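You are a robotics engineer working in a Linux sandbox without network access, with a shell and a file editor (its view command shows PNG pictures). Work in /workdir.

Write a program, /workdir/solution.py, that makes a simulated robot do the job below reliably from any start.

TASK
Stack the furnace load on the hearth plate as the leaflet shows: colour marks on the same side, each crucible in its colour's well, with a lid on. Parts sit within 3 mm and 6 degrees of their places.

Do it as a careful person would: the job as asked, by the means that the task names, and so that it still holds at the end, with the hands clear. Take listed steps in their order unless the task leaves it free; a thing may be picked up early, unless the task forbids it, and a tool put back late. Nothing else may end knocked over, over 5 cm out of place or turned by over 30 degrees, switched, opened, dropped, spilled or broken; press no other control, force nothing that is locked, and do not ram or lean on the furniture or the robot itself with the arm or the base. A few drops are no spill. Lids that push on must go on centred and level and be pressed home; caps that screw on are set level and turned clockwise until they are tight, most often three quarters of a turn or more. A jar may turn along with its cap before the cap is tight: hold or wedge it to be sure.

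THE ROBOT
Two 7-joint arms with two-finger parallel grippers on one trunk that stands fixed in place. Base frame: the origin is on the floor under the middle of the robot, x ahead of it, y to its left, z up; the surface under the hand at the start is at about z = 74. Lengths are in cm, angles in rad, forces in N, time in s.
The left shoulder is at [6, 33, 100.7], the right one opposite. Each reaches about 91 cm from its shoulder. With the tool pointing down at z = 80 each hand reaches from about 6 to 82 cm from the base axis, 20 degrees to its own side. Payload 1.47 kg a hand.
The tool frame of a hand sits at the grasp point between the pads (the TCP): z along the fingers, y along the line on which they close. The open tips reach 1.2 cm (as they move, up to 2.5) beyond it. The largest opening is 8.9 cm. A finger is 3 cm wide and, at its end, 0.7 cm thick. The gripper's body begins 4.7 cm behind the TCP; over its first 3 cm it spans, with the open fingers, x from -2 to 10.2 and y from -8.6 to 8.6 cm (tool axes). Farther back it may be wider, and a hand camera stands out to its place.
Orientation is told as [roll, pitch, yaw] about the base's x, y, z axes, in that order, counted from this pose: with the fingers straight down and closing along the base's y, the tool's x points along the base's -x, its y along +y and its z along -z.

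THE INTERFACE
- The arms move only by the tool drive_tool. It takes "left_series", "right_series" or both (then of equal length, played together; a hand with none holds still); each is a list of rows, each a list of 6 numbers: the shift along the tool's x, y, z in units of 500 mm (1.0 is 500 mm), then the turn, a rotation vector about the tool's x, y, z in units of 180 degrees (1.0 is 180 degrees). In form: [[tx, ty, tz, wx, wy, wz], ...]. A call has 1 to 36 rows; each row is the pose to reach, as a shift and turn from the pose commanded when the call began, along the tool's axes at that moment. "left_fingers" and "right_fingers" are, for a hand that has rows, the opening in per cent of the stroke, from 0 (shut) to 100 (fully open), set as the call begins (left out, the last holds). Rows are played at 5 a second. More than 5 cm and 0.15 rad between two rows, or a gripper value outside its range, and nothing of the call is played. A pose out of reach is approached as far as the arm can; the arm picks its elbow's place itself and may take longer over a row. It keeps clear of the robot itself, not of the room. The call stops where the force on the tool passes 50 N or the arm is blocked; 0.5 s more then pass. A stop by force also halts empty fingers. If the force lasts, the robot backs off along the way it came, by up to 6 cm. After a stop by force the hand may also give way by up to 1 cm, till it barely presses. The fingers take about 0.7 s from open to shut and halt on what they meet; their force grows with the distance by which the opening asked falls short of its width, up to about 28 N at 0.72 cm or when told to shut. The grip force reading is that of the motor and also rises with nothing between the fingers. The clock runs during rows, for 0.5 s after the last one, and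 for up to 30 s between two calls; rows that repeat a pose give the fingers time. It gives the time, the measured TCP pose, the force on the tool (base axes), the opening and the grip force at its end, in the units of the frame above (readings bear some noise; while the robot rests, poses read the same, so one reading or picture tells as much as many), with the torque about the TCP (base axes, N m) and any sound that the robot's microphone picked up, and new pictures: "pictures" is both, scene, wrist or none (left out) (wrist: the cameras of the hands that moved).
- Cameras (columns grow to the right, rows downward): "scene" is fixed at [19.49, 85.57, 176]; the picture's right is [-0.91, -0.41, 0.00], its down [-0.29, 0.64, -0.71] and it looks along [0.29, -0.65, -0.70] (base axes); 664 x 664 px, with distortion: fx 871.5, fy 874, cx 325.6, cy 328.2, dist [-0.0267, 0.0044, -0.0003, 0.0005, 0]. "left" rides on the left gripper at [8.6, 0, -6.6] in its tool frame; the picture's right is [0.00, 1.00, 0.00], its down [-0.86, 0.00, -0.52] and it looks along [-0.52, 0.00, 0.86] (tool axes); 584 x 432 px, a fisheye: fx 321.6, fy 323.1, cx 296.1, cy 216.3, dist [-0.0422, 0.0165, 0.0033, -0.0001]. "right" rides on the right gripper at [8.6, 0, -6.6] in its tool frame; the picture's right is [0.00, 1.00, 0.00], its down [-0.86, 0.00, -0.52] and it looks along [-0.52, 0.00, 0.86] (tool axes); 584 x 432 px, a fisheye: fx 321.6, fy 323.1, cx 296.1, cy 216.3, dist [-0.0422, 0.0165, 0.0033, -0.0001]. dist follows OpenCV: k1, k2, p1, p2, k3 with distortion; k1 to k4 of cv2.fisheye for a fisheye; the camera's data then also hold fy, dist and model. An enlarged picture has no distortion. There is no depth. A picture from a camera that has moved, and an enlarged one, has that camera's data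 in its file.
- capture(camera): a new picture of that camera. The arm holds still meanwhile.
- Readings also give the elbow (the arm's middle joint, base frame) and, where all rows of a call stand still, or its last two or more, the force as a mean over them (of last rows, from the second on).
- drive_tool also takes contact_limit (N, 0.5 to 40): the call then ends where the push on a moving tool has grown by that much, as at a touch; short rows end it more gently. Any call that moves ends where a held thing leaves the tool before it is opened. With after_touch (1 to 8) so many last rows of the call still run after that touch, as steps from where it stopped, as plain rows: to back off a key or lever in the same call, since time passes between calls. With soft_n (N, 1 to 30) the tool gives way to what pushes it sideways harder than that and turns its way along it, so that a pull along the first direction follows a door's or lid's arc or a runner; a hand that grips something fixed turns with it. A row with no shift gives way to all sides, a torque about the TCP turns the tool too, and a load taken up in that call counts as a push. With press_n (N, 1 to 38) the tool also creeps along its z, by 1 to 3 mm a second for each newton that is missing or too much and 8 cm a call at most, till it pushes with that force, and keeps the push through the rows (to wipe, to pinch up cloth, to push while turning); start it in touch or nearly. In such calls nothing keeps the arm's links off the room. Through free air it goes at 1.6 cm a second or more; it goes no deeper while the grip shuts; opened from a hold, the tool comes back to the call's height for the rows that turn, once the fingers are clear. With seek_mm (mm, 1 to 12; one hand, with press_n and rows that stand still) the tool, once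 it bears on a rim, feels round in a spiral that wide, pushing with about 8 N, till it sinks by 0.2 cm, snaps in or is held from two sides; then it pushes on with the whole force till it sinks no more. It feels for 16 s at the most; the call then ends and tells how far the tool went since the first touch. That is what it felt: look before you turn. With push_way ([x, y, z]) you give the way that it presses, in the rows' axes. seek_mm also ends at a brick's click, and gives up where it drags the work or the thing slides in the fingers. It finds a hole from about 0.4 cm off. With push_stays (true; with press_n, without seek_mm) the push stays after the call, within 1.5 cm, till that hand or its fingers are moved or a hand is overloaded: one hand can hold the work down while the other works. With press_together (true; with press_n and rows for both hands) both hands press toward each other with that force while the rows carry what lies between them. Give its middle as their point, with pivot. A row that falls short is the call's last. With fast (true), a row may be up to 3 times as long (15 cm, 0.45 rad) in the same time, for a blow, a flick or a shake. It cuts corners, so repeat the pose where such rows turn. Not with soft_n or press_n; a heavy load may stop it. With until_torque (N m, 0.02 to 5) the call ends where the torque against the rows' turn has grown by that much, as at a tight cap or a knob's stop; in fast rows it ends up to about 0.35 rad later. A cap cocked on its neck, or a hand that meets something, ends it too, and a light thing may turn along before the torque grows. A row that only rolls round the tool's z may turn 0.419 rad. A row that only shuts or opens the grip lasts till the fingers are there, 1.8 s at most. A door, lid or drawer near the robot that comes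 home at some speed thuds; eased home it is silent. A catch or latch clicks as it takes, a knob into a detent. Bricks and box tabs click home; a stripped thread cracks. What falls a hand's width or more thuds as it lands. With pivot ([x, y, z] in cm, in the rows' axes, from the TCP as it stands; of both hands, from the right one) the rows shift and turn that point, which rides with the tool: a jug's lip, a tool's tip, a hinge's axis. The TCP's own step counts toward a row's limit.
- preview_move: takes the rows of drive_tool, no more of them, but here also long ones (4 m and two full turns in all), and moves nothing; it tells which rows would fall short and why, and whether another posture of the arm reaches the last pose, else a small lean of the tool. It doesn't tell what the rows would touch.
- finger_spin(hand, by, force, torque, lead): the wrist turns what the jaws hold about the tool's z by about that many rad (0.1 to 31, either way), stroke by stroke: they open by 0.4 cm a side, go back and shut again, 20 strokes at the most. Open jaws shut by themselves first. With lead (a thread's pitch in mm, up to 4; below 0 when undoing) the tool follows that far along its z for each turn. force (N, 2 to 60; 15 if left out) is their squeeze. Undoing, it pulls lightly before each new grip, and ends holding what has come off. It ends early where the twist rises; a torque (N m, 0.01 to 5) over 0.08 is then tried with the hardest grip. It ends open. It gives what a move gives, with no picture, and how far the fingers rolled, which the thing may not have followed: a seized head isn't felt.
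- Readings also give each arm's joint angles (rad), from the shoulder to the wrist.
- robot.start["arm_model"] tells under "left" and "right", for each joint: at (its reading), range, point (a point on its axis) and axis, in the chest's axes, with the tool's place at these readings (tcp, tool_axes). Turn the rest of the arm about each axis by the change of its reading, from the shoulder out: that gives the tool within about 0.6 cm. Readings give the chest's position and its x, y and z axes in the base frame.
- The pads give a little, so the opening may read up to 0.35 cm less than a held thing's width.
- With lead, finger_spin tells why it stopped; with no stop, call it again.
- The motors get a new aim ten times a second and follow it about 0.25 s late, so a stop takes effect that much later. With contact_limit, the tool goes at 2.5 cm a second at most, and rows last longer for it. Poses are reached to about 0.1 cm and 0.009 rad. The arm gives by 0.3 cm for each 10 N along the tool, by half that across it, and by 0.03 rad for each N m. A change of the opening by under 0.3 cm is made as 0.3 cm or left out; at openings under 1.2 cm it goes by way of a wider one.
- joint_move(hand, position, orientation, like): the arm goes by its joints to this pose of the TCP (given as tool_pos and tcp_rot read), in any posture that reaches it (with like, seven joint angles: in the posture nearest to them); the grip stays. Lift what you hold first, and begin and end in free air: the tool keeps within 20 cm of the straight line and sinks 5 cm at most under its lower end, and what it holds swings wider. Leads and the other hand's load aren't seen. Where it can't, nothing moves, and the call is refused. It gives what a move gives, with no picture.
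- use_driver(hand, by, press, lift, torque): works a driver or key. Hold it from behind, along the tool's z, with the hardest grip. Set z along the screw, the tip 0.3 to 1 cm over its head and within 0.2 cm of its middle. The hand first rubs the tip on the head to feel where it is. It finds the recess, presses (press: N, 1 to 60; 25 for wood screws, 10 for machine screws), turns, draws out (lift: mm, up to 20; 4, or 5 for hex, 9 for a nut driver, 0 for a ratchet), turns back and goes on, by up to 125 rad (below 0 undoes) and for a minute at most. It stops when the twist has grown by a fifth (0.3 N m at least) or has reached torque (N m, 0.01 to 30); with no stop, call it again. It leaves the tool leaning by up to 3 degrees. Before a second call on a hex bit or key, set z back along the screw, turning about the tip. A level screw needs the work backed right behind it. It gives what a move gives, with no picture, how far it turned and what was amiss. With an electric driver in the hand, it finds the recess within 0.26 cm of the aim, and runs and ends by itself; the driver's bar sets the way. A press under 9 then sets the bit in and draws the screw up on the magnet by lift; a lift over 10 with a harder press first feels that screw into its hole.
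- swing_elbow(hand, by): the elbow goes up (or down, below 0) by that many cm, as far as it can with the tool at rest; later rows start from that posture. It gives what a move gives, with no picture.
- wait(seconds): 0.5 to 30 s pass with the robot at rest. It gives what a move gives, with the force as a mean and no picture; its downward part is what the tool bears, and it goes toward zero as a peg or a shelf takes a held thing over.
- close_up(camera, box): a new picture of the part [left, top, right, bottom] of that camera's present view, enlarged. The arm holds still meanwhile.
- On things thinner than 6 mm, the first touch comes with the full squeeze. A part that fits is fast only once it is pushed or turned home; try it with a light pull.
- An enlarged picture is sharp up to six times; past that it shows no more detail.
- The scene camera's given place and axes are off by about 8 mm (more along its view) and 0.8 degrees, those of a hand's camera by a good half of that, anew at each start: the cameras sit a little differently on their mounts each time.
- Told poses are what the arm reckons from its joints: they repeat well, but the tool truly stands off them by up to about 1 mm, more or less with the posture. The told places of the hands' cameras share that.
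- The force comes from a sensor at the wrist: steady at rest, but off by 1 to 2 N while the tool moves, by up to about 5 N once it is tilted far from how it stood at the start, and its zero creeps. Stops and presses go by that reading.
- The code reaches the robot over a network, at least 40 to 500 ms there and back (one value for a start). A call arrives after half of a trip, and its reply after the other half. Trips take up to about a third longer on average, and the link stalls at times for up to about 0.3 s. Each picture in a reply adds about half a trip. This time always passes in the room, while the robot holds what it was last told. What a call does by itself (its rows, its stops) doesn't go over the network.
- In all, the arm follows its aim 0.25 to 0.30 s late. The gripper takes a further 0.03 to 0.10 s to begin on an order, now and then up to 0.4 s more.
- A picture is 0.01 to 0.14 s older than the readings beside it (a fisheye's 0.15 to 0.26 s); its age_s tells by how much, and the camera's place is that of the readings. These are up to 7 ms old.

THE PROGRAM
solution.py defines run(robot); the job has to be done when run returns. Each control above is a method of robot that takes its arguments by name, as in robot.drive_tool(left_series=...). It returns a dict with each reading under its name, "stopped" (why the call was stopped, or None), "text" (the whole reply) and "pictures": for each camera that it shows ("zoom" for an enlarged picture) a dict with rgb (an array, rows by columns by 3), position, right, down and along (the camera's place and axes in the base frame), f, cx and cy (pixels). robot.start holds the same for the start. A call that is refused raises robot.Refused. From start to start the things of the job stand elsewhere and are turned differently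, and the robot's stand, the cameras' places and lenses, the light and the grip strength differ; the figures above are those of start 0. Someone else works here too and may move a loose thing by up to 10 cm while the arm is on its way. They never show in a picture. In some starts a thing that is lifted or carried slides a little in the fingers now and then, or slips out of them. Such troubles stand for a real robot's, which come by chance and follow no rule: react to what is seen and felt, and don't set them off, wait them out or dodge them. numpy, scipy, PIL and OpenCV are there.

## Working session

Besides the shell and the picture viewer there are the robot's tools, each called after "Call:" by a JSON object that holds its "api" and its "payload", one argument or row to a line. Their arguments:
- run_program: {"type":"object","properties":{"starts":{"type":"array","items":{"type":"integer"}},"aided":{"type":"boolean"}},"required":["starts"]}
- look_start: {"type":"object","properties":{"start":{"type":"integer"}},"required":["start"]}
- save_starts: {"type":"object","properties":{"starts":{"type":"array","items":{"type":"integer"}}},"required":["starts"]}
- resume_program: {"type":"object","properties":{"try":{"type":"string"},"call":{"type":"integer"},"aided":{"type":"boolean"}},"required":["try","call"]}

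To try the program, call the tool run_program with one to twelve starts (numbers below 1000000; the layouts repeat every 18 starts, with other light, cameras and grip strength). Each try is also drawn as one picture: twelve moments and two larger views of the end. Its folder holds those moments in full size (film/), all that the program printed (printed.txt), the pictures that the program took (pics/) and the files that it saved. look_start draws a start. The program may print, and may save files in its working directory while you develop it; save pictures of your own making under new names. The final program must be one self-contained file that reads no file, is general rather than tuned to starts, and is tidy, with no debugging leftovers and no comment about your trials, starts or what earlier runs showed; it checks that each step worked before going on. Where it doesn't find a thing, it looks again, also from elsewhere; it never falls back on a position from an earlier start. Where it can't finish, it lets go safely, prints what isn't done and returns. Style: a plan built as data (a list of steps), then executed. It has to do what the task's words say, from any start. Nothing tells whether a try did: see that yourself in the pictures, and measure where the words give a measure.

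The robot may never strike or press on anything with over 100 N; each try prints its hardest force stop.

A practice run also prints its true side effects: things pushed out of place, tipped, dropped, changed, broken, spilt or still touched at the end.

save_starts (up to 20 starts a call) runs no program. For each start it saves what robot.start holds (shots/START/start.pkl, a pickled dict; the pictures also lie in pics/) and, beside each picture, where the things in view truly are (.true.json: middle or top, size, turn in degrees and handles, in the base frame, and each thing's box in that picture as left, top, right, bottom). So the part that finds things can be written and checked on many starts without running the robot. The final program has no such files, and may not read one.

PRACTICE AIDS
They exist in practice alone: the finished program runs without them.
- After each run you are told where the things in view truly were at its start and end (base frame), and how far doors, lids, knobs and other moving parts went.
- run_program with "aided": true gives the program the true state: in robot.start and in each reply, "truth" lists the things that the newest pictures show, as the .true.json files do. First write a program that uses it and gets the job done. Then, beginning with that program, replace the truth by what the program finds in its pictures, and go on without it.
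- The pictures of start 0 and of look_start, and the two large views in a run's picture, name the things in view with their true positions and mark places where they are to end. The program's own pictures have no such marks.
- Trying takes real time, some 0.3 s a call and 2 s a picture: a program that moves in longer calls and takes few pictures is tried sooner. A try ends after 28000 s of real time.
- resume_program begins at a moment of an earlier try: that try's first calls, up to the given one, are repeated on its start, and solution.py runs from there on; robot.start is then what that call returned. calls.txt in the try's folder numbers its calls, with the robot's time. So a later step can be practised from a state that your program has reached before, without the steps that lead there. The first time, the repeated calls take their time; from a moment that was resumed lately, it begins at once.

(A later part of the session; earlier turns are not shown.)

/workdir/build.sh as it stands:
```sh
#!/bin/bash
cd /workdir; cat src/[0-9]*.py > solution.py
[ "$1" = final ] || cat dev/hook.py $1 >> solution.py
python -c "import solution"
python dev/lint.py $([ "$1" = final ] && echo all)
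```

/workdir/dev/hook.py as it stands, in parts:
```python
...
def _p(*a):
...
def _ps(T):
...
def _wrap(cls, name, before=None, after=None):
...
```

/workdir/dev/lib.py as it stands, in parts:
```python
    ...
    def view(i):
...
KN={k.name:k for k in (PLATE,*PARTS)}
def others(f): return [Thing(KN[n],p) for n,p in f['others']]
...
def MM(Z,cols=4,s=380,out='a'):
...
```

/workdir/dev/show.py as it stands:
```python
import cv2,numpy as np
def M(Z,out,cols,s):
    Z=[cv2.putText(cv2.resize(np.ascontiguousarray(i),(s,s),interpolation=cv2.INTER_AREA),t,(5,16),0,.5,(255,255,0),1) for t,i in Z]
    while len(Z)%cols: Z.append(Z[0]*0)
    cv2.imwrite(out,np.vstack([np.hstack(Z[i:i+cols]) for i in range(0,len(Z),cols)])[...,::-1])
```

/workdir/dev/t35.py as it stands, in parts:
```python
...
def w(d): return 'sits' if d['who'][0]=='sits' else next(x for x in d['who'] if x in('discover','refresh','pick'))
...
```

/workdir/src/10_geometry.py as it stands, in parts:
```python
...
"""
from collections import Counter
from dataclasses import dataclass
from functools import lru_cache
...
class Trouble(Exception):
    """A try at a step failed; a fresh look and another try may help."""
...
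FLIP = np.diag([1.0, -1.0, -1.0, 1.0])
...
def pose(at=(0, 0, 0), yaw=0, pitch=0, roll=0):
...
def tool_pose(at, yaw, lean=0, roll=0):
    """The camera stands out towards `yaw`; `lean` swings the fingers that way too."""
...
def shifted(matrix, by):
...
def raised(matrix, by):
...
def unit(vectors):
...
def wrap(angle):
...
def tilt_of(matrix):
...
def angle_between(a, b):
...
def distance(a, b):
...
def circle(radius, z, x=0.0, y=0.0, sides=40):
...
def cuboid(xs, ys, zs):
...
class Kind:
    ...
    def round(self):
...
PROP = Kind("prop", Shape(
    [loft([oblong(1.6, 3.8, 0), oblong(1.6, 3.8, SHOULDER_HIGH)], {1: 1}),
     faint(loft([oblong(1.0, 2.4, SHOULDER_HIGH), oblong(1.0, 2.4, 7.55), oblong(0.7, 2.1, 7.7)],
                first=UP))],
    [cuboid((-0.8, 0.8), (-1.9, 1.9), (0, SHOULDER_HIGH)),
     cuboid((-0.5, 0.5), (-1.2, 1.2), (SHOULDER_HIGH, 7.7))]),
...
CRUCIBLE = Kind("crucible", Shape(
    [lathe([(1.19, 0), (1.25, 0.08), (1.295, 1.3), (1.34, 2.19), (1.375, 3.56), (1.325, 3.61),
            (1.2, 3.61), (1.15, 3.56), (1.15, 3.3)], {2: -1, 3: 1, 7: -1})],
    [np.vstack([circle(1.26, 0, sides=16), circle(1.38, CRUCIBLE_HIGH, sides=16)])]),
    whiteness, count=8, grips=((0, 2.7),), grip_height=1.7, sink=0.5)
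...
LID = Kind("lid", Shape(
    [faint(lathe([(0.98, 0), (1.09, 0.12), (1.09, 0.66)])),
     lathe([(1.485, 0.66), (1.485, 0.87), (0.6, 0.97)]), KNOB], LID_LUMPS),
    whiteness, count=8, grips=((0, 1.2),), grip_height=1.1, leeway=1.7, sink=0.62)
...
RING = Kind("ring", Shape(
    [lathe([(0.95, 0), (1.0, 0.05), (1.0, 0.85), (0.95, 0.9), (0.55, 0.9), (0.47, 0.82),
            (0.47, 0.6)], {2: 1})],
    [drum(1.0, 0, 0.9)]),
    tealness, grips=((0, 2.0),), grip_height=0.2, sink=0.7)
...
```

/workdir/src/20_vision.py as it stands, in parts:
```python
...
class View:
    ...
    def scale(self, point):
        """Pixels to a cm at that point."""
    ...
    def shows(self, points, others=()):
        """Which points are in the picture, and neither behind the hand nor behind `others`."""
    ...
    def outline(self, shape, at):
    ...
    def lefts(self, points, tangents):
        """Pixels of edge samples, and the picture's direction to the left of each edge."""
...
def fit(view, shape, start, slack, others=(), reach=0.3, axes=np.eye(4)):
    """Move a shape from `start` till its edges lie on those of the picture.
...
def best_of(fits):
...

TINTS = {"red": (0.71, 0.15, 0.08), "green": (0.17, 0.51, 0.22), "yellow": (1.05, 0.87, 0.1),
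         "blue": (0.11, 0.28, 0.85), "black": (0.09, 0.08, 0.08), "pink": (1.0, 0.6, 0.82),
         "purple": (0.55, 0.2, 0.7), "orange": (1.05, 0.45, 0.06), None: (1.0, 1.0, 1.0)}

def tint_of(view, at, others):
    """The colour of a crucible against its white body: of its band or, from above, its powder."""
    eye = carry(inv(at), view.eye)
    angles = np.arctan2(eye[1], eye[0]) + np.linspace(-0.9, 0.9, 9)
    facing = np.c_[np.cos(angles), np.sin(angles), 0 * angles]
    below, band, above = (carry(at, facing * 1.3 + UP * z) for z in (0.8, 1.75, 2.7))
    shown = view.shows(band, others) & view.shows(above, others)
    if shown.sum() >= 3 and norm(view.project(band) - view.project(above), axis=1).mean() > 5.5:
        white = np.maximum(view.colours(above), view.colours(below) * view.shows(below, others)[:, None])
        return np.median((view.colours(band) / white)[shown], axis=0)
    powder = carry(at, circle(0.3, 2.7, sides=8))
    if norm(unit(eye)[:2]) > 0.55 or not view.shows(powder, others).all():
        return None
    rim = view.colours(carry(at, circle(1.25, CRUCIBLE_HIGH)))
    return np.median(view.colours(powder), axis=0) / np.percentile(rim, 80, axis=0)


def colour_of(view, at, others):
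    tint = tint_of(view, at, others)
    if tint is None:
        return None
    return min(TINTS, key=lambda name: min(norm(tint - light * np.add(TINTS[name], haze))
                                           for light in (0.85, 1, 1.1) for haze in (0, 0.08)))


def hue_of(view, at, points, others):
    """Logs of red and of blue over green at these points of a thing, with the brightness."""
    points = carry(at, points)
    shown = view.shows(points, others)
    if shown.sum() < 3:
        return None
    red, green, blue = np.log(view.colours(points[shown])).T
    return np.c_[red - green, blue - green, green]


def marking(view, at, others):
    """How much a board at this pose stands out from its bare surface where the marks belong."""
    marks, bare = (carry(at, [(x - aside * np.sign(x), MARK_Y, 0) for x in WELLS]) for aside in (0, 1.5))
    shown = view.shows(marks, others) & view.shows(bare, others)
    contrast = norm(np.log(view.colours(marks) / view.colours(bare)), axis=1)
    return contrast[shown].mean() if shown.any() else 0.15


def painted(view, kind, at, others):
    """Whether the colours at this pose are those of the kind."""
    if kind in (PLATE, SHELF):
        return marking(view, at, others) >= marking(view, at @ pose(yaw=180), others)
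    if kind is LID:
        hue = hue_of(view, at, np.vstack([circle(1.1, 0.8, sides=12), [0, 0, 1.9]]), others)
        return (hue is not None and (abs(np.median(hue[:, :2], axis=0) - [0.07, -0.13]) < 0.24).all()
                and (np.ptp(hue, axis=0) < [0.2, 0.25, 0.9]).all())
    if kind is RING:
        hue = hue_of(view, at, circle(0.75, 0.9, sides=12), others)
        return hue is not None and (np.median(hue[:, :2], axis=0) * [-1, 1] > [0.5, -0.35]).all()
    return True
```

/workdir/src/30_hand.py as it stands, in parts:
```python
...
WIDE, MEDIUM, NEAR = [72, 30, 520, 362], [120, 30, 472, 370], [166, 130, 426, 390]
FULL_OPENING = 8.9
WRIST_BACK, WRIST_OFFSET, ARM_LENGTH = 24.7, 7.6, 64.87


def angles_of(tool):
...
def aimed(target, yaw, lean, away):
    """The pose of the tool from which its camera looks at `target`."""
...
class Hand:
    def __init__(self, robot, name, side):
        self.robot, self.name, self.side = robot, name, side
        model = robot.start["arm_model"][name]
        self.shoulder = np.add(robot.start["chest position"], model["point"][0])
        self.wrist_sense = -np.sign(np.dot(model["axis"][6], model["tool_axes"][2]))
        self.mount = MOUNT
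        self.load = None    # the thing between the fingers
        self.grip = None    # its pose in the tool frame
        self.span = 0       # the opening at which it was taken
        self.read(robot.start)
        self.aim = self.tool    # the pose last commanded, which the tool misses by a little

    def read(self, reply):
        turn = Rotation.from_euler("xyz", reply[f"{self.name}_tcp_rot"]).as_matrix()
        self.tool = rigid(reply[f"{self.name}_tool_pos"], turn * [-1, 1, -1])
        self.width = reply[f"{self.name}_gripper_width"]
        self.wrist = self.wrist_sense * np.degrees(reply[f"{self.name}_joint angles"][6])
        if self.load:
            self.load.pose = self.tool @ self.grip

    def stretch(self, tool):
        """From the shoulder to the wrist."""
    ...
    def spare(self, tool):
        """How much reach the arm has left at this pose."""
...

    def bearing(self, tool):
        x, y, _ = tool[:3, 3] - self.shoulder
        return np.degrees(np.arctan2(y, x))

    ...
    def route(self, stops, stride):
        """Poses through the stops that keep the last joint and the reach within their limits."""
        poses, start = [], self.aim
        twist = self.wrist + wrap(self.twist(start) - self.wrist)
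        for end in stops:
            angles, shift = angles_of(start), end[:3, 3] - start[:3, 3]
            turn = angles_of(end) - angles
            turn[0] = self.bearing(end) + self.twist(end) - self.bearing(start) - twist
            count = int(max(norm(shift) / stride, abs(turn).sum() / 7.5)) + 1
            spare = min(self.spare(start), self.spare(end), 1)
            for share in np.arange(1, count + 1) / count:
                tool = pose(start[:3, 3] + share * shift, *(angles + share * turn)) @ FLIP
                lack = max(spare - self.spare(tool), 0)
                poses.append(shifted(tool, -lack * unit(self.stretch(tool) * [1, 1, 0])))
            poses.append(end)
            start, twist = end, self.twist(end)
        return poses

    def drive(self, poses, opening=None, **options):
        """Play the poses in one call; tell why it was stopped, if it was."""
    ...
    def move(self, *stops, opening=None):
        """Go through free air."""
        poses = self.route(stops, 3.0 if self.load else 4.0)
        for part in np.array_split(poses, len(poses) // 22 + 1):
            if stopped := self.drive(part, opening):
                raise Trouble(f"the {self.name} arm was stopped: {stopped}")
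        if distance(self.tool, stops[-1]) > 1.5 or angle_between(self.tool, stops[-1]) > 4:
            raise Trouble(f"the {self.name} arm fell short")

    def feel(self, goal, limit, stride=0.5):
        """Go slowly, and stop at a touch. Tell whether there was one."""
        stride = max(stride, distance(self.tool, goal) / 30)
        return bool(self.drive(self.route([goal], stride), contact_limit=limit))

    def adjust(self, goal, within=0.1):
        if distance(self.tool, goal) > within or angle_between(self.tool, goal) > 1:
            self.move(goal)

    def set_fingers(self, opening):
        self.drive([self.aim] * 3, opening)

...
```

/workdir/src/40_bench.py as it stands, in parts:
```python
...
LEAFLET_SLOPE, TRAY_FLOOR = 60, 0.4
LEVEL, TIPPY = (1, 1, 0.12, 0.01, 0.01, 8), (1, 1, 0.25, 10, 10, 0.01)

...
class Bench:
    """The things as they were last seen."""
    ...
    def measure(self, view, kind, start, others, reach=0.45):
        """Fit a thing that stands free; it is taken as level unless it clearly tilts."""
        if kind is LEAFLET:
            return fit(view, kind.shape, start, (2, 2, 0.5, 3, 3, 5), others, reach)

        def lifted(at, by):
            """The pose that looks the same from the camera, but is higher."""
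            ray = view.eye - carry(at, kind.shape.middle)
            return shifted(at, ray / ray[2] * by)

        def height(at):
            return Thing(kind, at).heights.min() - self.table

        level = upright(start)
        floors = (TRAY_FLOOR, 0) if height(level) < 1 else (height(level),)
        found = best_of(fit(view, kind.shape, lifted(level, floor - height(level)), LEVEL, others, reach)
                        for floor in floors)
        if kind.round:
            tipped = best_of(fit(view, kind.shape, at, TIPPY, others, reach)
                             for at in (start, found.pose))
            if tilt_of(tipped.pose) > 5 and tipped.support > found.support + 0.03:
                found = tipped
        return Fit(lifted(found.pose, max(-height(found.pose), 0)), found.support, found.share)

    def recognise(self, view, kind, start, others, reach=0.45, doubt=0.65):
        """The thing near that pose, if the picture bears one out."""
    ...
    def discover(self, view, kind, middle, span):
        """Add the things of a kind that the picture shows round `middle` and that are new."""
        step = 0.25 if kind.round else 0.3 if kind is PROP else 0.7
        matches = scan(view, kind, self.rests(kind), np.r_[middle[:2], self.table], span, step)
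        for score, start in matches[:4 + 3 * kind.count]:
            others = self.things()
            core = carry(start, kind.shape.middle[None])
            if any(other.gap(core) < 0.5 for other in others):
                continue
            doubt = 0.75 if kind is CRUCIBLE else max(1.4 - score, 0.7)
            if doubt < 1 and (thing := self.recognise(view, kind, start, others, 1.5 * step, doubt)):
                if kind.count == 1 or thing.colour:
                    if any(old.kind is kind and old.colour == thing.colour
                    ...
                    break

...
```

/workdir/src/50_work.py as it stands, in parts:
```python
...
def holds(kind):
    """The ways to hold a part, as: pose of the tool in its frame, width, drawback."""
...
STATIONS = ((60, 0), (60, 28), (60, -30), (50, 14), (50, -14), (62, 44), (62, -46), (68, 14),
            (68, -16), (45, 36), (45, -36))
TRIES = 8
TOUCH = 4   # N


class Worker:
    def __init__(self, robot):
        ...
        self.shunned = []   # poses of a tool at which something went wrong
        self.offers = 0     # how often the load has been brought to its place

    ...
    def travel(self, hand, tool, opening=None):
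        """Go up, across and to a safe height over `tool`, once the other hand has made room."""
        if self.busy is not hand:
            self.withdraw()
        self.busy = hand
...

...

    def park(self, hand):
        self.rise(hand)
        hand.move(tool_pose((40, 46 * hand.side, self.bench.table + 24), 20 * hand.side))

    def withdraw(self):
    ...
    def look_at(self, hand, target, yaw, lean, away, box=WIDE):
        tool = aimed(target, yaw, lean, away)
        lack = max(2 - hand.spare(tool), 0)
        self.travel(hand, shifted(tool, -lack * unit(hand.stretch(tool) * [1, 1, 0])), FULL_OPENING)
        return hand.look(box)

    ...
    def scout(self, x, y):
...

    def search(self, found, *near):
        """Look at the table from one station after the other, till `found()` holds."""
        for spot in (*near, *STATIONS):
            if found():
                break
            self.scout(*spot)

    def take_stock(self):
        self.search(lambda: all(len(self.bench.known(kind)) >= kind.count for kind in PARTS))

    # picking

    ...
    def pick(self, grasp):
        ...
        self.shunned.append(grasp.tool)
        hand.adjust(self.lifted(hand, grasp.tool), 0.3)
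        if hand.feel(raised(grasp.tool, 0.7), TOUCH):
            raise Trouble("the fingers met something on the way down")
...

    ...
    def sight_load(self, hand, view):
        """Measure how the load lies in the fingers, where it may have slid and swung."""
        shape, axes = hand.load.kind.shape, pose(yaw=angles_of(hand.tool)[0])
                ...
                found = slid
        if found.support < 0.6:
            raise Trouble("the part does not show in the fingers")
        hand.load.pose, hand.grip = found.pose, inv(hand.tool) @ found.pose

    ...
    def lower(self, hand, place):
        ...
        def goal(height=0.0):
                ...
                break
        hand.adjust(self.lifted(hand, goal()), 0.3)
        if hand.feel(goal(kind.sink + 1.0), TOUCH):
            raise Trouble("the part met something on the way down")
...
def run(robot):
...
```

```bash
cd /workdir; cp -r src /tmp/src_015; python - <<'E'
import re
def sub(path,a,b,n=1):
    s=open(path).read(); assert s.count(a)>=1,(path,a); assert n!=1 or s.count(a)==1,(path,a,s.count(a)); open(path,'w').write(s.replace(a,b))
def between(path,a,b,new):
    s=open(path).read(); i=s.index(a); j=s.index(b,i); open(path,'w').write(s[:i]+new+s[j:])
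G,V,H,B,W=['src/'+n for n in('10_geometry.py','20_vision.py','30_hand.py','40_bench.py','50_work.py')]
open('dev/ed.py','w').write('''def sub(path,a,b,n=1):
    s=open(path).read(); assert s.count(a)>=1,(path,a); assert n!=1 or s.count(a)==1,(path,a,s.count(a)); open(path,'w').write(s.replace(a,b))
def between(path,a,b,new):
    s=open(path).read(); i=s.index(a); j=s.index(b,i); open(path,'w').write(s[:i]+new+s[j:])
G,V,H,B,W=['/workdir/src/'+n for n in('10_geometry.py','20_vision.py','30_hand.py','40_bench.py','50_work.py')]
''')
sub(G,'from collections import Counter\n','from collections import Counter, deque\nfrom colorsys import rgb_to_hsv\n')
between(V,'TINTS = {','def tint_of','''HUES = {"red": 6, "orange": 28, "yellow": 50, "green": 129, "blue": 226, "purple": 272, "pink": 333}


''')
between(V,'    return min(TINTS, key','def hue_of','''    if np.ptp(tint) < 0.15:
        return "black" if tint.max() < 0.26 else None
    hue = 360 * rgb_to_hsv(*tint)[0]
    return min(HUES, key=lambda name: abs(wrap(hue - HUES[name])))


''')
sub(V,'def marking(view','''def clarity(view, kind, at, others):
    """How clearly a thing at this pose stands out bright all along its outline, from -1 to 1."""
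    points, tangents, clear = view.outline(kind.shape, at)
    kept = clear & view.shows(points, others)
    if not kept.any():
        return 0
    pixels, normals = view.lefts(points[kept], tangents[kept])
    field = view.field(kind.key, max(round(0.05 * view.scale(at[:3, 3])), 1))
    slopes = cv2.remap(field, pixels[None].astype(np.float32), None, cv2.INTER_LINEAR)[0]
    return (slopes * normals).sum(1).mean()


def marking(view''')
between(V,'    if kind is LID:\n        hue','    if kind is RING:','''    if kind is LID:
        hue = hue_of(view, at, np.vstack([circle(1.1, 0.8, sides=12), [0, 0, 1.9]]), others)
        return (hue is not None and clarity(view, kind, at, others) > 0.72
                and (abs(np.median(hue, axis=0) - [0.07, -0.13]) < 0.24).all())
    if kind is PROP:
        hue = hue_of(view, at, cuboid((-0.3, 0, 0.3), (-0.8, 0, 0.8), (7.7,)), others)
        return hue is None or (abs(np.median(hue, axis=0) - [0.15, -0.3]) < 0.35).all()
''')
sub(V,'np.median(hue[:, :2], axis=0)','np.median(hue, axis=0)')
sub(V,'np.c_[red - green, blue - green, green]','np.c_[red - green, blue - green]')
sub(V,'at these points of a thing, with the brightness.','at these points of a thing.')
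sub(B,'''            tipped = best_of(fit(view, kind.shape, at, TIPPY, others, reach)
                             for at in (start, found.pose))
''','''            starts = [start, found.pose]
            if 0.55 < found.support < 0.88 and clarity(view, kind, found.pose, others) > 0.4:
                middle = pose(kind.shape.middle)
                starts += [found.pose @ middle @ pose(pitch=pitch, roll=roll) @ inv(middle)
                           for pitch, roll in ((14, 0), (-14, 0), (0, 14), (0, -14))]
            tipped = best_of(fit(view, kind.shape, at, TIPPY, others, reach) for at in starts)
''')
sub(B,"doubt = 0.75 if kind is CRUCIBLE else max(1.4 - score, 0.7)","doubt = {CRUCIBLE: 0.75, PROP: 0.87}.get(kind, max(1.4 - score, 0.7))")
between(W,'        """Measure how the load lies','        if found.support < 0.6:\n            raise Trouble("the part does not show','''        """Measure how the load lies in the fingers, where it may have slid down."""
        load, axes = hand.load, pose(yaw=angles_of(hand.tool)[0])
        fits = [fit(view, load.kind.shape, raised(load.pose, -slide), HELD, axes=axes)
                for slide in (0, 0.35, 0.7, 1.05)]
        found = max(fits, key=lambda found: found.support - 0.1 * distance(found.pose, load.pose))
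''')
sub(W,'        hand.load.pose, hand.grip = found.pose','        load.pose, hand.grip = found.pose')
sub(B,'LEVEL, TIPPY = (1, 1, 0.12, 0.01, 0.01, 8), (1, 1, 0.25, 10, 10, 0.01)','''
# How readily a fit may shift along and turn about x, y and z.
LEVEL = (1, 1, 0.12, 0.01, 0.01, 8)
TIPPY = (1, 1, 0.25, 10, 10, 0.01)
HELD = (0.04, 0.04, 0.2, 0.5, 0.8, 0.5)''')
# hand: reach and posture
sub(H,'''    def bearing(self''','''    def drawn_in(self, tool, spare):
        """The pose, or one nearer to the shoulder if it leaves less reach than that."""
        return shifted(tool, -max(spare - self.spare(tool), 0) * unit(self.stretch(tool) * [1, 1, 0]))

    def bearing(self''')
between(H,'            spare = min(self.spare(start)','            start, twist = end','''            spare = np.clip(min(self.spare(start), self.spare(end)), 0.3, 1)
            for share in np.arange(1, count + 1) / count:
                tool = pose(start[:3, 3] + share * shift, *(angles + share * turn)) @ FLIP
                poses.append(self.drawn_in(tool, spare))
''')
sub(H,'''            start, twist = end, self.twist(end)
        return poses
''','''            start, twist = end, self.twist(end)
        return poses + poses[-1:]
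''')
sub(H,"distance(self.tool, stops[-1]) > 1.5 or angle_between(self.tool, stops[-1]) > 4","distance(self.tool, poses[-1]) > 1.5 or angle_between(self.tool, poses[-1]) > 4")
between(H,'    def feel(self','    def adjust','''    def feel(self, *stops, stride=0.5):
        """Go slowly, and stop at a touch. Tell whether there was one."""
        way = sum(map(distance, (self.aim, *stops), stops))
        return bool(self.drive(self.route(stops, max(stride, way / 28)), contact_limit=TOUCH))

    @property
    def cramped(self):
        """Whether the shoulder has wound itself round, so that it may run into its stops."""
        return abs(self.joints[0] - self.bearing(self.tool)) > 75

    def unwind(self):
        """Bring the elbow up over the line from the shoulder to the tool."""
        like = np.radians([self.bearing(self.tool), 15, 0, 100, 0, 80, 0])
        self.read(self.robot.joint_move(
            hand=self.name, position=self.tool[:3, 3].tolist(), like=like.tolist(),
            orientation=np.radians(angles_of(self.tool)[::-1]).tolist()))
        self.aim = self.tool

''')
sub(H,'''        self.wrist = self.wrist_sense * np.degrees(reply[f"{self.name}_joint angles"][6])''','''        self.joints = np.degrees(reply[f"{self.name}_joint angles"])''')
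sub(H,'''        twist = self.wrist + wrap(self.twist(start) - self.wrist)''','''        wrist = self.wrist_sense * self.joints[6]
        twist = wrist + wrap(self.twist(start) - wrist)''')
sub(H,'FULL_OPENING = 8.9\n','FULL_OPENING = 8.9\nTOUCH = 4   # N\n')
sub(W,'TOUCH = 4   # N\n','')
sub(W,', TOUCH','',0)
sub(W,'''        if self.busy is not hand:
            self.withdraw()''','''        if self.busy is not hand or (hand.cramped and not hand.load):
            self.withdraw()''')
sub(W,'''        hand.move(tool_pose((40, 46 * hand.side, self.bench.table + 24), 20 * hand.side))
''','''        hand.move(tool_pose((52, 60 * hand.side, self.bench.table + 24), 30 * hand.side))
        if abs(hand.joints[2]) > 35 and not hand.load:
            hand.unwind()
''')
sub(W,'''        tool = aimed(target, yaw, lean, away)
        lack = max(2 - hand.spare(tool), 0)
        self.travel(hand, shifted(tool, -lack * unit(hand.stretch(tool) * [1, 1, 0])), FULL_OPENING)
''','''        self.travel(hand, hand.drawn_in(aimed(target, yaw, lean, away), 2), FULL_OPENING)
''')
sub(W,'''        hand.adjust(self.lifted(hand, grasp.tool), 0.3)
        if hand.feel(raised(grasp.tool, 0.7)):''','''        if self.descend(hand, raised(grasp.tool, 0.7)):''')
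sub(W,'''        hand.adjust(self.lifted(hand, goal()), 0.3)
        if hand.feel(goal(kind.sink + 1.0)):''','''        if self.descend(hand, goal(kind.sink + 1.0)):''')
sub(W,"if not hand.feel(raised(goal, 1)):","if not self.descend(hand, raised(goal, 1)):")
sub(W,'''    def park(self''','''    def descend(self, hand, tool):
        """Come straight down to the pose; tell whether something was touched on the way."""
        above = self.lifted(hand, tool)
        if distance(hand.tool, above) > 0.3 or angle_between(hand.tool, above) > 1:
            hand.move(above)
        return hand.feel(above, tool)

    def park(self''')
between(H,'    def adjust','    def set_fingers','')
between(W,'    def search(self','    def take_stock','''    def search(self, found, *near):
        """Look at the table from one station after the other, till `found()` holds."""
        for spot in near:
            if not found():
                self.scout(*spot)
        for _ in STATIONS:
            if not found():
                self.scout(*self.stations[0])
                self.stations.rotate(-1)

''')
sub(W,"        self.offers = 0     #","        self.stations = deque(STATIONS)\n        self.offers = 0     #")
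E
./build.sh; cat dev/kin.py | head -30; python - <<'E'
import pickle,numpy as np
S=pickle.load(open('/workdir/shots/10/start.pkl','rb'))
for h in('left','right'):print(h,S['arm_model'][h]['point'][0],S['arm_model'][h]['axis'][0],S['arm_model'][h]['at'])
E
for s in $(seq 0 17); do python - <<E
import pickle
S=pickle.load(open('/workdir/shots/$s/start.pkl','rb'));print($s,S['left_tool_pos'],S['right_tool_pos'],S['chest position'])
E
done 2>&1 | tail -20
```

```text
import numpy as np, pickle
from scipy.spatial.transform import Rotation as Rot
from scipy.optimize import least_squares
st=pickle.load(open('/workdir/shots/0/start.pkl','rb'))
def fk(m,q):
    R=np.eye(3);t=np.zeros(3)
    for a,p,ax,qq in zip(m['at'],m['point'],m['axis'],q):
        r=Rot.from_rotvec(np.array(ax)/np.linalg.norm(ax)*(qq-a)).as_matrix();p=np.array(p)
        t=t+R@(p-r@p);R=R@r
    return R@np.array(m['tcp'])+t+[0,0,100.7],R@np.array(m['tool_axes']).T
R0=np.diag([-1.,1,-1])
def ik(m,p,R,q0):
    lo,hi=np.array(m['range']).T
    def f(q):
        a,b=fk(m,q);return np.r_[a-p,30*Rot.from_matrix(b@R.T).as_rotvec()]
    s=least_squares(f,np.clip(q0,lo+.01,hi-.01),bounds=(lo,hi))
    return s.x,np.linalg.norm(s.fun)
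if __name__=='__main__':
    for h in('left','right'):
        m=st['arm_model'][h]
        print(h,fk(m,np.zeros(7)))
        P=np.array(m['point'])
        print([np.linalg.norm(P[i]-P[j]).round(2) for i,j in((1,3),(3,4),(5,6))])
    m=st['arm_model']['left']
    q=np.array(m['at']);q[6]=0
    for x in (70,74,76,77,78,79,80):
        for z in (77,85,92):
            a,e=ik(m,np.array([x,33,z]),Rot.from_euler('z',np.pi/2).as_matrix()@R0,q)
            print(x,z,a.round(2),round(e,2))
left [6.0, 33.0, 0.0] [0.0, 0.0, -1.0] [1.26432, -0.45082, -0.79343, 2.04134, -0.31922, 1.43501, -2.57244]
right [6.0, -33.0, 0.0] [0.0, 0.0, 1.0] [1.81863, -0.42028, -1.37026, 1.9977, -0.43494, 1.2624, -2.53439]
0 [40.58, 22.21, 103.1] [45.02, -66.82, 100.93] [0.0, 0.0, 100.7]
1 [41.41, 20.65, 104.37] [42.3, -18.82, 107.94] [-0.01, -0.01, 100.7]
2 [40.35, 22.5, 104.57] [43.72, -15.2, 106.81] [0.01, 0.01, 100.71]
3 [42.74, 17.71, 101.62] [36.62, -13.92, 108.84] [0.0, 0.0, 100.69]
4 [40.87, 21.74, 104.52] [44.08, -14.24, 106.5] [-0.01, -0.01, 100.7]
5 [30.14, 64.93, 100.59] [48.56, -8.81, 105.76] [-0.01, -0.01, 100.7]
6 [32.47, 63.04, 102.16] [37.84, -10.08, 106.86] [0.01, 0.02, 100.7]
7 [34.82, 60.84, 101.01] [44.43, -67.47, 103.26] [0.01, 0.0, 100.71]
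8 [44.35, 13.05, 99.35] [42.45, -18.42, 103.04] [0.01, 0.0, 100.71]
9 [44.1, 14.04, 105.74] [41.79, -19.72, 106.07] [0.01, 0.0, 100.7]
10 [43.86, 22.33, 106.64] [50.38, -20.94, 99.46] [-0.0, -0.01, 100.7]
11 [42.8, 17.57, 100.67] [34.09, -61.55, 108.87] [0.0, -0.01, 100.7]
12 [41.51, 20.41, 102.29] [44.67, -67.21, 102.13] [0.01, -0.01, 100.72]
13 [36.66, 13.7, 109.18] [47.54, -29.11, 103.4] [-0.01, -0.01, 100.69]
14 [40.37, 22.69, 109.05] [45.81, -6.77, 103.71] [-0.02, -0.0, 100.69]
15 [44.51, 12.83, 103.63] [41.59, -20.3, 108.84] [-0.01, 0.0, 100.7]
16 [40.36, 22.77, 105.72] [43.71, -15.3, 102.37] [0.0, 0.0, 100.69]
17 [31.87, 63.59, 109.09] [44.3, -13.37, 104.41] [-0.01, -0.0, 100.67]
```

```bash
cd /workdir; python - <<'E'
import sys; sys.path.insert(0,'dev')
from ed import *
sub(H,'''        self.wrist_sense =''','''        self.shoulder_sense = np.sign(model["axis"][0][2])
        self.wrist_sense =''')
sub(H,"abs(self.joints[0] - self.bearing(self.tool)) > 75","abs(self.shoulder_sense * self.joints[0] - self.bearing(self.tool)) > 75")
sub(H,"np.radians([self.bearing(self.tool), 15,","np.radians([self.shoulder_sense * self.bearing(self.tool), 15,")
from lib import *
Z=[(str(s),cv2.imread(glob.glob(f'/workdir/shots/{s}/pics/*scene.png')[0])[...,::-1]) for s in range(18)]
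MM(Z,6,255)
E
./build.sh
```

```text
(no output)
```

View /workdir/v/a.png

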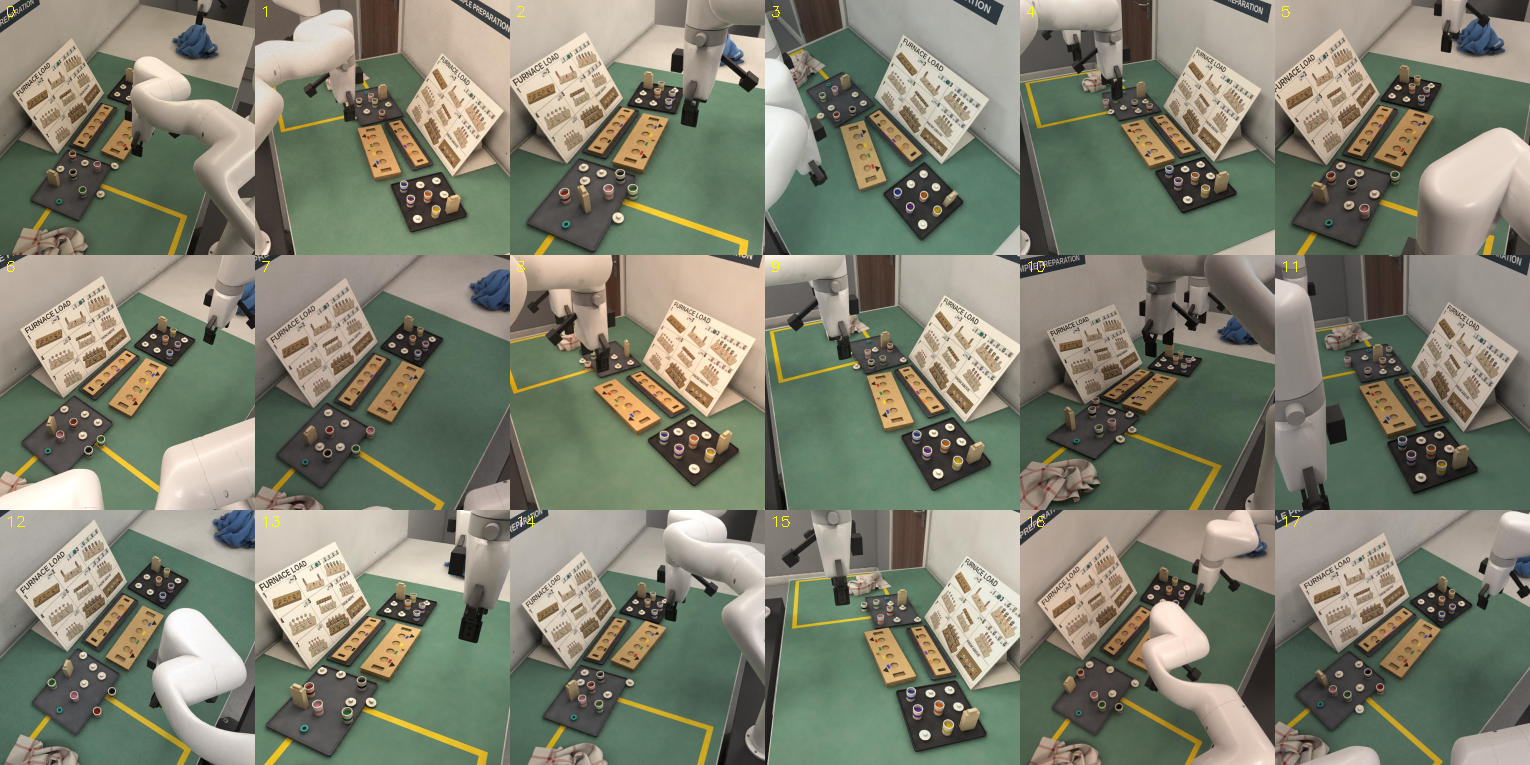

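```bash
cd /workdir/dev; cat > t41.py <<'E'
from t35 import *
from multiprocessing import Pool
def job(run):
    out=[];b=Bench();vi=-1
    for d in D:
        if d['run']!=run or w(d) not in('refresh','discover') or d['kind'] not in('lid','prop') or not d['painted']: continue
        if w(d)=='discover' and d['support']<.8: continue
        if d['view']!=vi: vi=d['view'];v=V(d)
        b.table=74.17
        t=b.recognise(v,KN[d['kind']],d['pose'],others(d))
        out.append((run[9:],vi,d['kind'],w(d),d['pose'][:2,3].round(1).tolist(),round(d['pol'],2),round(float(d['support']),2),t and (round(float(tilt_of(t.pose))),round(float(clarity(v,t.kind,t.pose,others(d))),2))))
    return out
R=sum(Pool(2).map(job,sorted({d['run'] for d in D})),[]);print(len(R))
for r in R:
    if r[2]=='lid' and (r[5]>.72 and not r[7] or r[5]<.72 and r[7] or r[7] and r[7][1]<.85) or r[2]=='prop' and (r[6]>.9)!=bool(r[7]): print(*r)
E
time python t41.py
```

```text
1457
1 29 lid refresh [53.6, 15.8] 0.84 0.87 (0, 0.82)
10 14 lid refresh [58.0, -38.6] 0.77 0.92 (0, 0.77)
14 13 prop discover [60.6, -29.5] 0.6 0.86 (0, 0.6)
14 19 lid refresh [57.9, -27.1] 0.74 0.92 (0, 0.74)
17 23 lid refresh [58.8, 33.8] 0.63 0.79 (16, 0.98)
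17 27 lid refresh [58.8, 33.8] 0.63 0.76 (16, 0.98)
17 31 lid refresh [58.8, 33.8] 0.62 0.77 (17, 0.98)
17 39 lid refresh [58.8, 33.8] 0.63 0.79 (16, 0.98)
17 43 lid refresh [58.7, 33.8] 0.68 0.76 (16, 0.98)
17 47 lid refresh [58.7, 33.9] 0.66 0.76 (16, 0.98)
17 63 lid refresh [58.7, 33.9] 0.68 0.73 (15, 0.98)
7 13 prop discover [61.3, -27.0] 0.49 0.82 (0, 0.49)
8 19 lid refresh [58.7, -43.4] 0.78 0.91 (0, 0.78)
8 19 lid refresh [59.1, -43.4] 0.78 0.91 (0, 0.78)
9 139 lid refresh [53.5, 21.1] 0.75 0.87 (0, 0.77)
9 207 lid refresh [53.5, 21.3] 0.97 1.0 (0, 0.83)
real	2m39.679s
user	4m10.266s
sys	0m1.128s
```

```bash
cd /workdir; sed -i 's/PROP: 0.87}/PROP: 0.89}/' src/40_bench.py; sed -i 's/at, others) > 0.72/at, others) > 0.7/' src/20_vision.py; cat >> dev/hook.py <<'E'
_wrap(Hand, 'unwind', lambda s: _p('  unwind', s.name, s.joints.round()), lambda s, r: _p('   ->', s.joints.round(), _ps(s.tool @ FLIP)))
E
./build.sh
```

```text
(no output)
```

Call:
{"api": "run_program", "payload": {
  "starts": [10,17]
}}

```text
start 10: the program ran to its end; ended at 831 s after 423 calls; force stops 0; side effects: none; picture: runs/016_start10/film.png
truly, at the start (base frame, cm): hearth plate middle [59.8, -1.8, 75.5], turned 92.0 degrees; kiln shelf middle [71.5, -3.0, 75.1], turned -90.0 degrees; kiln prop middle [72.0, 31.7, 78.4], turned -109.0 degrees; kiln prop middle [70.2, -37.5, 78.4], turned -85.0 degrees; firing ring middle [65.0, 36.9, 75.0], turned -90.0 degrees; red powder crucible middle [72.5, 17.3, 76.4], turned -77.0 degrees; crucible lid middle [53.8, 28.9, 75.3], turned -134.0 degrees; green powder crucible middle [61.0, 30.4, 76.4], turned -20.0 degrees; crucible lid middle [65.0, 17.9, 75.5], turned -90.0 degrees; yellow powder crucible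 middle [64.4, -38.0, 76.4], turned -85.0 degrees; crucible lid middle [53.3, 22.7, 75.1], turned 100.0 degrees; blue powder crucible middle [57.1, -25.8, 76.4], turned -85.0 degrees; crucible lid middle [58.5, 16.1, 75.6], turned -126.0 degrees; black powder crucible middle [69.7, 22.9, 76.4], turned -44.0 degrees; crucible lid middle [58.2, -38.6, 75.5], turned -85.0 degrees; pink powder crucible middle [59.4, 25.5, 76.4], turned -23.0 degrees
truly, at the end (base frame, cm): hearth plate middle [59.8, -1.8, 75.5], turned 92.0 degrees; kiln shelf middle [59.9, -1.7, 82.7], turned 92.0 degrees; kiln prop middle [59.5, 9.8, 79.2], turned -88.0 degrees; kiln prop middle [60.2, -13.4, 79.2], turned -88.0 degrees; firing ring middle [63.4, -1.7, 76.6], turned -118.0 degrees; red powder crucible middle [60.1, -9.0, 77.5], turned -119.0 degrees; crucible lid middle [59.8, 0.7, 86.7], turned 166.0 degrees; green powder crucible middle [59.9, -4.2, 77.5], turned 178.0 degrees; crucible lid middle [59.8, -4.3, 79.6], turned -148.0 degrees; yellow powder crucible middle [59.7, 0.6, 77.5], turned -21.0 degrees; crucible lid middle [59.7, 0.7, 79.6], turned 57.0 degrees; blue powder crucible middle [59.6, 5.4, 77.5], turned -179.0 degrees; crucible lid middle [59.7, 5.3, 79.6], turned -152.0 degrees; black powder crucible middle [60.1, -8.9, 84.6], turned -85.0 degrees; crucible lid middle [59.7, 5.6, 86.7], turned -23.0 degrees; pink powder crucible middle [60.0, -4.2, 84.6], turned -66.0 degrees
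blue crucible: the part slipped out of the fingers

start 17: the program ran to its end; ended at 856 s after 409 calls; force stops 0; side effects: none; picture: runs/016_start17/film.png
truly, at the start (base frame, cm): hearth plate middle [62.8, 2.1, 75.5], turned -83.0 degrees; kiln shelf middle [76.5, 2.0, 75.1], turned -90.0 degrees; kiln prop middle [75.8, 35.7, 78.4], turned -90.0 degrees; kiln prop middle [74.1, -32.3, 78.4], turned -97.0 degrees; firing ring middle [70.0, 41.9, 75.0], turned -90.0 degrees; red powder crucible middle [58.6, 23.8, 76.0], turned 101.0 degrees; crucible lid middle [64.7, 28.1, 75.5], turned -112.0 degrees; green powder crucible middle [64.7, 33.7, 76.4], turned -37.0 degrees; crucible lid middle [58.8, 33.8, 75.3], turned 12.0 degrees; yellow powder crucible middle [68.3, -31.6, 76.4], turned -97.0 degrees; crucible lid middle [74.4, 29.5, 75.5], turned -77.0 degrees; blue powder crucible middle [63.7, -18.1, 76.4], turned -97.0 degrees; crucible lid middle [72.2, 21.5, 75.5], turned 96.0 degrees; black powder crucible middle [66.0, 22.6, 76.4], turned -23.0 degrees; crucible lid middle [62.2, -30.8, 75.5], turned -97.0 degrees; pink powder crucible middle [70.0, 35.7, 76.4], turned -90.0 degrees
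truly, at the end (base frame, cm): hearth plate middle [62.8, 2.1, 75.5], turned -83.0 degrees; kiln shelf middle [62.9, 2.0, 82.7], turned -83.0 degrees; kiln prop middle [61.5, 13.5, 79.2], turned -83.0 degrees; kiln prop middle [64.3, -9.5, 79.2], turned -83.0 degrees; firing ring middle [59.3, 1.7, 76.6], turned -113.0 degrees; red powder crucible middle [62.1, 9.2, 77.5], turned 47.0 degrees; crucible lid middle [62.6, 4.4, 79.6], turned 180.0 degrees; green powder crucible middle [62.6, 4.4, 77.5], turned -150.0 degrees; crucible lid middle [62.6, 4.3, 86.7], turned -54.0 degrees; yellow powder crucible middle [63.2, -0.3, 77.5], turned -149.0 degrees; crucible lid middle [62.1, 9.1, 86.7], turned -84.0 degrees; blue powder crucible middle [63.7, -5.0, 77.5], turned -46.0 degrees; crucible lid middle [62.1, 9.2, 79.6], turned 118.0 degrees; black powder crucible middle [62.1, 9.1, 84.6], turned -47.0 degrees; crucible lid middle [63.7, -4.9, 79.6], turned -34.0 degrees; pink powder crucible middle [62.6, 4.3, 84.6], turned -143.0 degrees
```

```bash
cd /workdir; for s in 10 17; do grep -E '!!|unwind|->|cpu|refresh|press_n|reach' runs/016_start$s/out.txt | cut -c1-200; echo; done; grep -B3 -A4 'left the tool' runs/016_start10/out.txt | cut -c1-200
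```

```text
   8.7   unwind left [ 15.  18. -52. 100.  15.  69. -11.]
  12.4    -> [ -93.   58.   97.   96.  -57.   92. -145.] [51.94 60.02 98.01|-150.4 0.2 0.1]
  21.1   unwind right [ 27.  26. -69.  99.  26.  73. -19.]
  25.1    -> [ 33.  54. -94.  96.  54.  89. 145.] [52.00 -59.96 97.99|150.1 0.1 -0.2]
  57.5   unwind left [-88.  26.  69.  99. -25.  73.  17.]
  61.4    -> [ -93.   57.   96.   96.  -56.   92. -145.] [52.09 60.05 98.08|-150.0 0.1 0.1]
  73.9   unwind right [ 25.  25. -67.  99.  24.  72. -17.]
  78.5    -> [ -93.   55.   95.   96.  -54.   91. -146.] [52.04 -60.10 97.97|149.9 -0.3 -0.2]
  95.8   v11 refresh gone new shelf(71.5,-3.0,t0) leaflet(84.8,-2.9,t60) black(69.7,23.0,t0) red(72.7,17.6,t0) lid(69.6,-24.7,t0) lid(65.0,17.9,t0) lid(58.5,16.3,t0) lid(53.3,22.7,t0) lid(63.4,-25.3,t
 115.2   v12 refresh gone new prop(72.0,31.7,t0) green(61.0,30.4,t0) pink(59.4,25.5,t0) lid(54.0,29.0,t12) ring(65.2,37.2,t16)
 124.9   unwind left [-86.  24.  66.  99. -23.  72.  15.]
 128.8    -> [ -93.   57.   97.   96.  -57.   93. -145.] [51.98 60.07 98.09|-150.0 -0.2 0.1]
 131.4   v13 refresh gone new prop(70.3,-37.5,t0) yellow(64.5,-38.0,t0) purple(57.7,-32.2,t0) blue(57.1,-25.7,t0) orange(63.9,-31.6,t0) lid(58.3,-38.6,t0) lid(70.1,-31.0,t0)
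 199.1   v24 refresh gone ring(65.2,37.2,t16) new ring(64.8,36.9,t0)
 306.7   unwind left [-89.  29.  72.  98. -29.  75.  19.]
 310.7    -> [ -93.   55.   95.   95.  -55.   91. -146.] [52.10 60.06 98.08|-150.5 -0.3 -0.3]
 357.3   v47 refresh gone new blue(57.8,-25.4,t0)
 357.3 !! put the part slipped out of the fingers
 456.0   v63 refresh gone lid(53.6,23.2,t0) new lid(53.3,22.7,t0)
 514.1 !! confirm lid of the red crucible
 518.5   unwind left [-82.  20.  59. 100. -18.  71.  12.]
 522.3    -> [ -94.   54.   95.   96.  -54.   90. -146.] [51.92 60.05 98.29|-150.0 -0.1 0.3]
 628.7   unwind left [-86.  23.  66. 100. -22.  72.  15.]
 632.6    -> [ -93.   57.   97.   96.  -56.   92. -145.] [51.79 60.02 98.23|-150.0 -0.1 -0.1]
 788.3   unwind left [-73.  17.  48. 100. -13.  69.   9.]
 792.1    -> [ -93.   57.   96.   96.  -56.   92. -144.] [51.90 60.07 98.11|-149.7 -0.2 0.3]
 830.6 cpu 128.94365848200002

  16.1   unwind right [ 10.  16. -45. 100.  12.  69.  -9.]
  20.4    -> [ -93.   58.   97.   96.  -57.   93. -144.] [52.13 -59.94 97.91|150.0 -0.1 -0.3]
  52.4   unwind left [-74.  17.  49. 100. -14.  70.   9.]
  56.4    -> [ -93.   57.   97.   96.  -57.   93. -145.] [51.90 60.09 98.17|-150.0 -0.2 -0.1]
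  86.1   v11 refresh gone new shelf(76.5,2.0,t0) leaflet(89.8,2.0,t60) black(66.1,22.9,t0) purple(62.9,-24.5,t0) blue(63.7,-18.3,t0) red(58.7,23.9,t0) lid(76.2,-19.9,t0) lid(69.8,-18.9,t0) lid(72.3,21
 107.0   v12 refresh gone new prop(75.9,35.8,t0) green(64.8,33.9,t0) pink(70.0,35.8,t0) lid(74.5,29.6,t0) lid(64.7,28.1,t0) lid(58.9,33.9,t5) ring(70.0,42.0,t0)
 115.5   unwind left [-85.  24.  65.  99. -23.  72.  15.]
 119.6    -> [ -93.   58.   97.   96.  -57.   93. -145.] [52.01 59.96 98.11|-150.4 -0.1 -0.1]
 122.3   v13 refresh gone blue(63.7,-18.3,t0) new prop(74.1,-32.3,t0) blue(63.8,-18.0,t0) orange(69.3,-25.2,t0) yellow(68.4,-31.6,t0) lid(62.2,-30.8,t0) lid(75.3,-25.9,t0)
 170.5   unwind left [-91.  31.  76.  98. -31.  75.  21.]
 174.6    -> [ -93.   58.   97.   96.  -57.   93. -144.] [52.06 59.97 98.14|-150.2 -0.1 0.2]
 243.6   c97 left {'press_n': 6, 'soft_n': 1} [59.27, 1.68, 78.9] w 1.99 F [-0.6, 1.0, 5.9]  
 251.1   v29 refresh gone black(66.4,22.3,t6) new black(66.0,22.6,t0)
 324.5   unwind left [-93.  34.  79.  98. -34.  77.  23.]
 328.6    -> [ -93.   60.   99.   95.  -59.   95. -143.] [52.02 60.03 98.15|-150.0 0.0 0.2]
 363.7   v45 refresh gone purple(63.1,-24.1,t5) new purple(62.9,-24.4,t0)
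 465.4   unwind left [-93.  35.  80.  98. -35.  77.  23.]
 469.6    -> [ -92.   61.   99.   95.  -60.   96. -143.] [51.92 60.05 98.16|-149.8 -0.1 0.1]
 638.9   unwind left [-81.  20.  58. 100. -18.  70.  12.]
 642.9    -> [ -93.   58.   97.   96.  -57.   93. -144.] [51.97 60.00 98.10|-150.1 0.1 0.1]
 781.4   unwind left [-90.  30.  74.  99. -30.  75.  20.]
 785.5    -> [ -93.   55.   95.   96.  -54.   91. -146.] [51.95 60.01 97.97|-150.1 -0.3 0.1]
 856.3 cpu 119.54887934

 351.0     v46 measure crucible [57.05 -25.83 74.48|-2.7 -0.0 0.0] d [0.25 0.01 0.33] tool [-0.05  0.02  4.76] s0.99 sh1.00
 352.5   c161 right {'contact_limit': 4} [57.08, -25.82, 78.68] w 3.77 F [0.0, -0.3, 0.3]  
 353.9   c162 right {'right_fingers': 0.0} [57.07, -25.83, 78.67] w 2.66 F [-0.1, -0.3, 0.4]  
 355.3   c163 right {} [57.08, -25.8, 88.83] w 0.0 F [0.5, -0.3, 0.1] stopped in row 5 (right hand): the held thing left the tool; the commanded pose is now the measured one 
 357.3   v47 refresh gone new blue(57.8,-25.4,t0)
 357.3 !! put the part slipped out of the fingers
 357.3 == STEP blue crucible
 357.3   grasp right [57.76 -25.41 74.55|-0.0 -0.0 -0.0] tool [15. -0. -0.] w 2.7 cost 3.8
```

```bash
cd /workdir; python - <<'E'
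import sys; sys.path.insert(0,'dev')
from ed import *
sub(H,'''        turn = Rotation.from_euler("xyz", reply[f"{self.name}_tcp_rot"]).as_matrix()
''','''        self.orientation = list(reply[f"{self.name}_tcp_rot"])
        turn = Rotation.from_euler("xyz", self.orientation).as_matrix()
''')
sub(H,'''        self.read(self.robot.joint_move(
            hand=self.name, position=self.tool[:3, 3].tolist(), like=like.tolist(),
            orientation=np.radians(angles_of(self.tool)[::-1]).tolist()))
''','''        self.read(self.robot.joint_move(hand=self.name, position=self.tool[:3, 3].tolist(),
                                        orientation=self.orientation, like=like.tolist()))
''')
E
./build.sh
```

```text
(no output)
```

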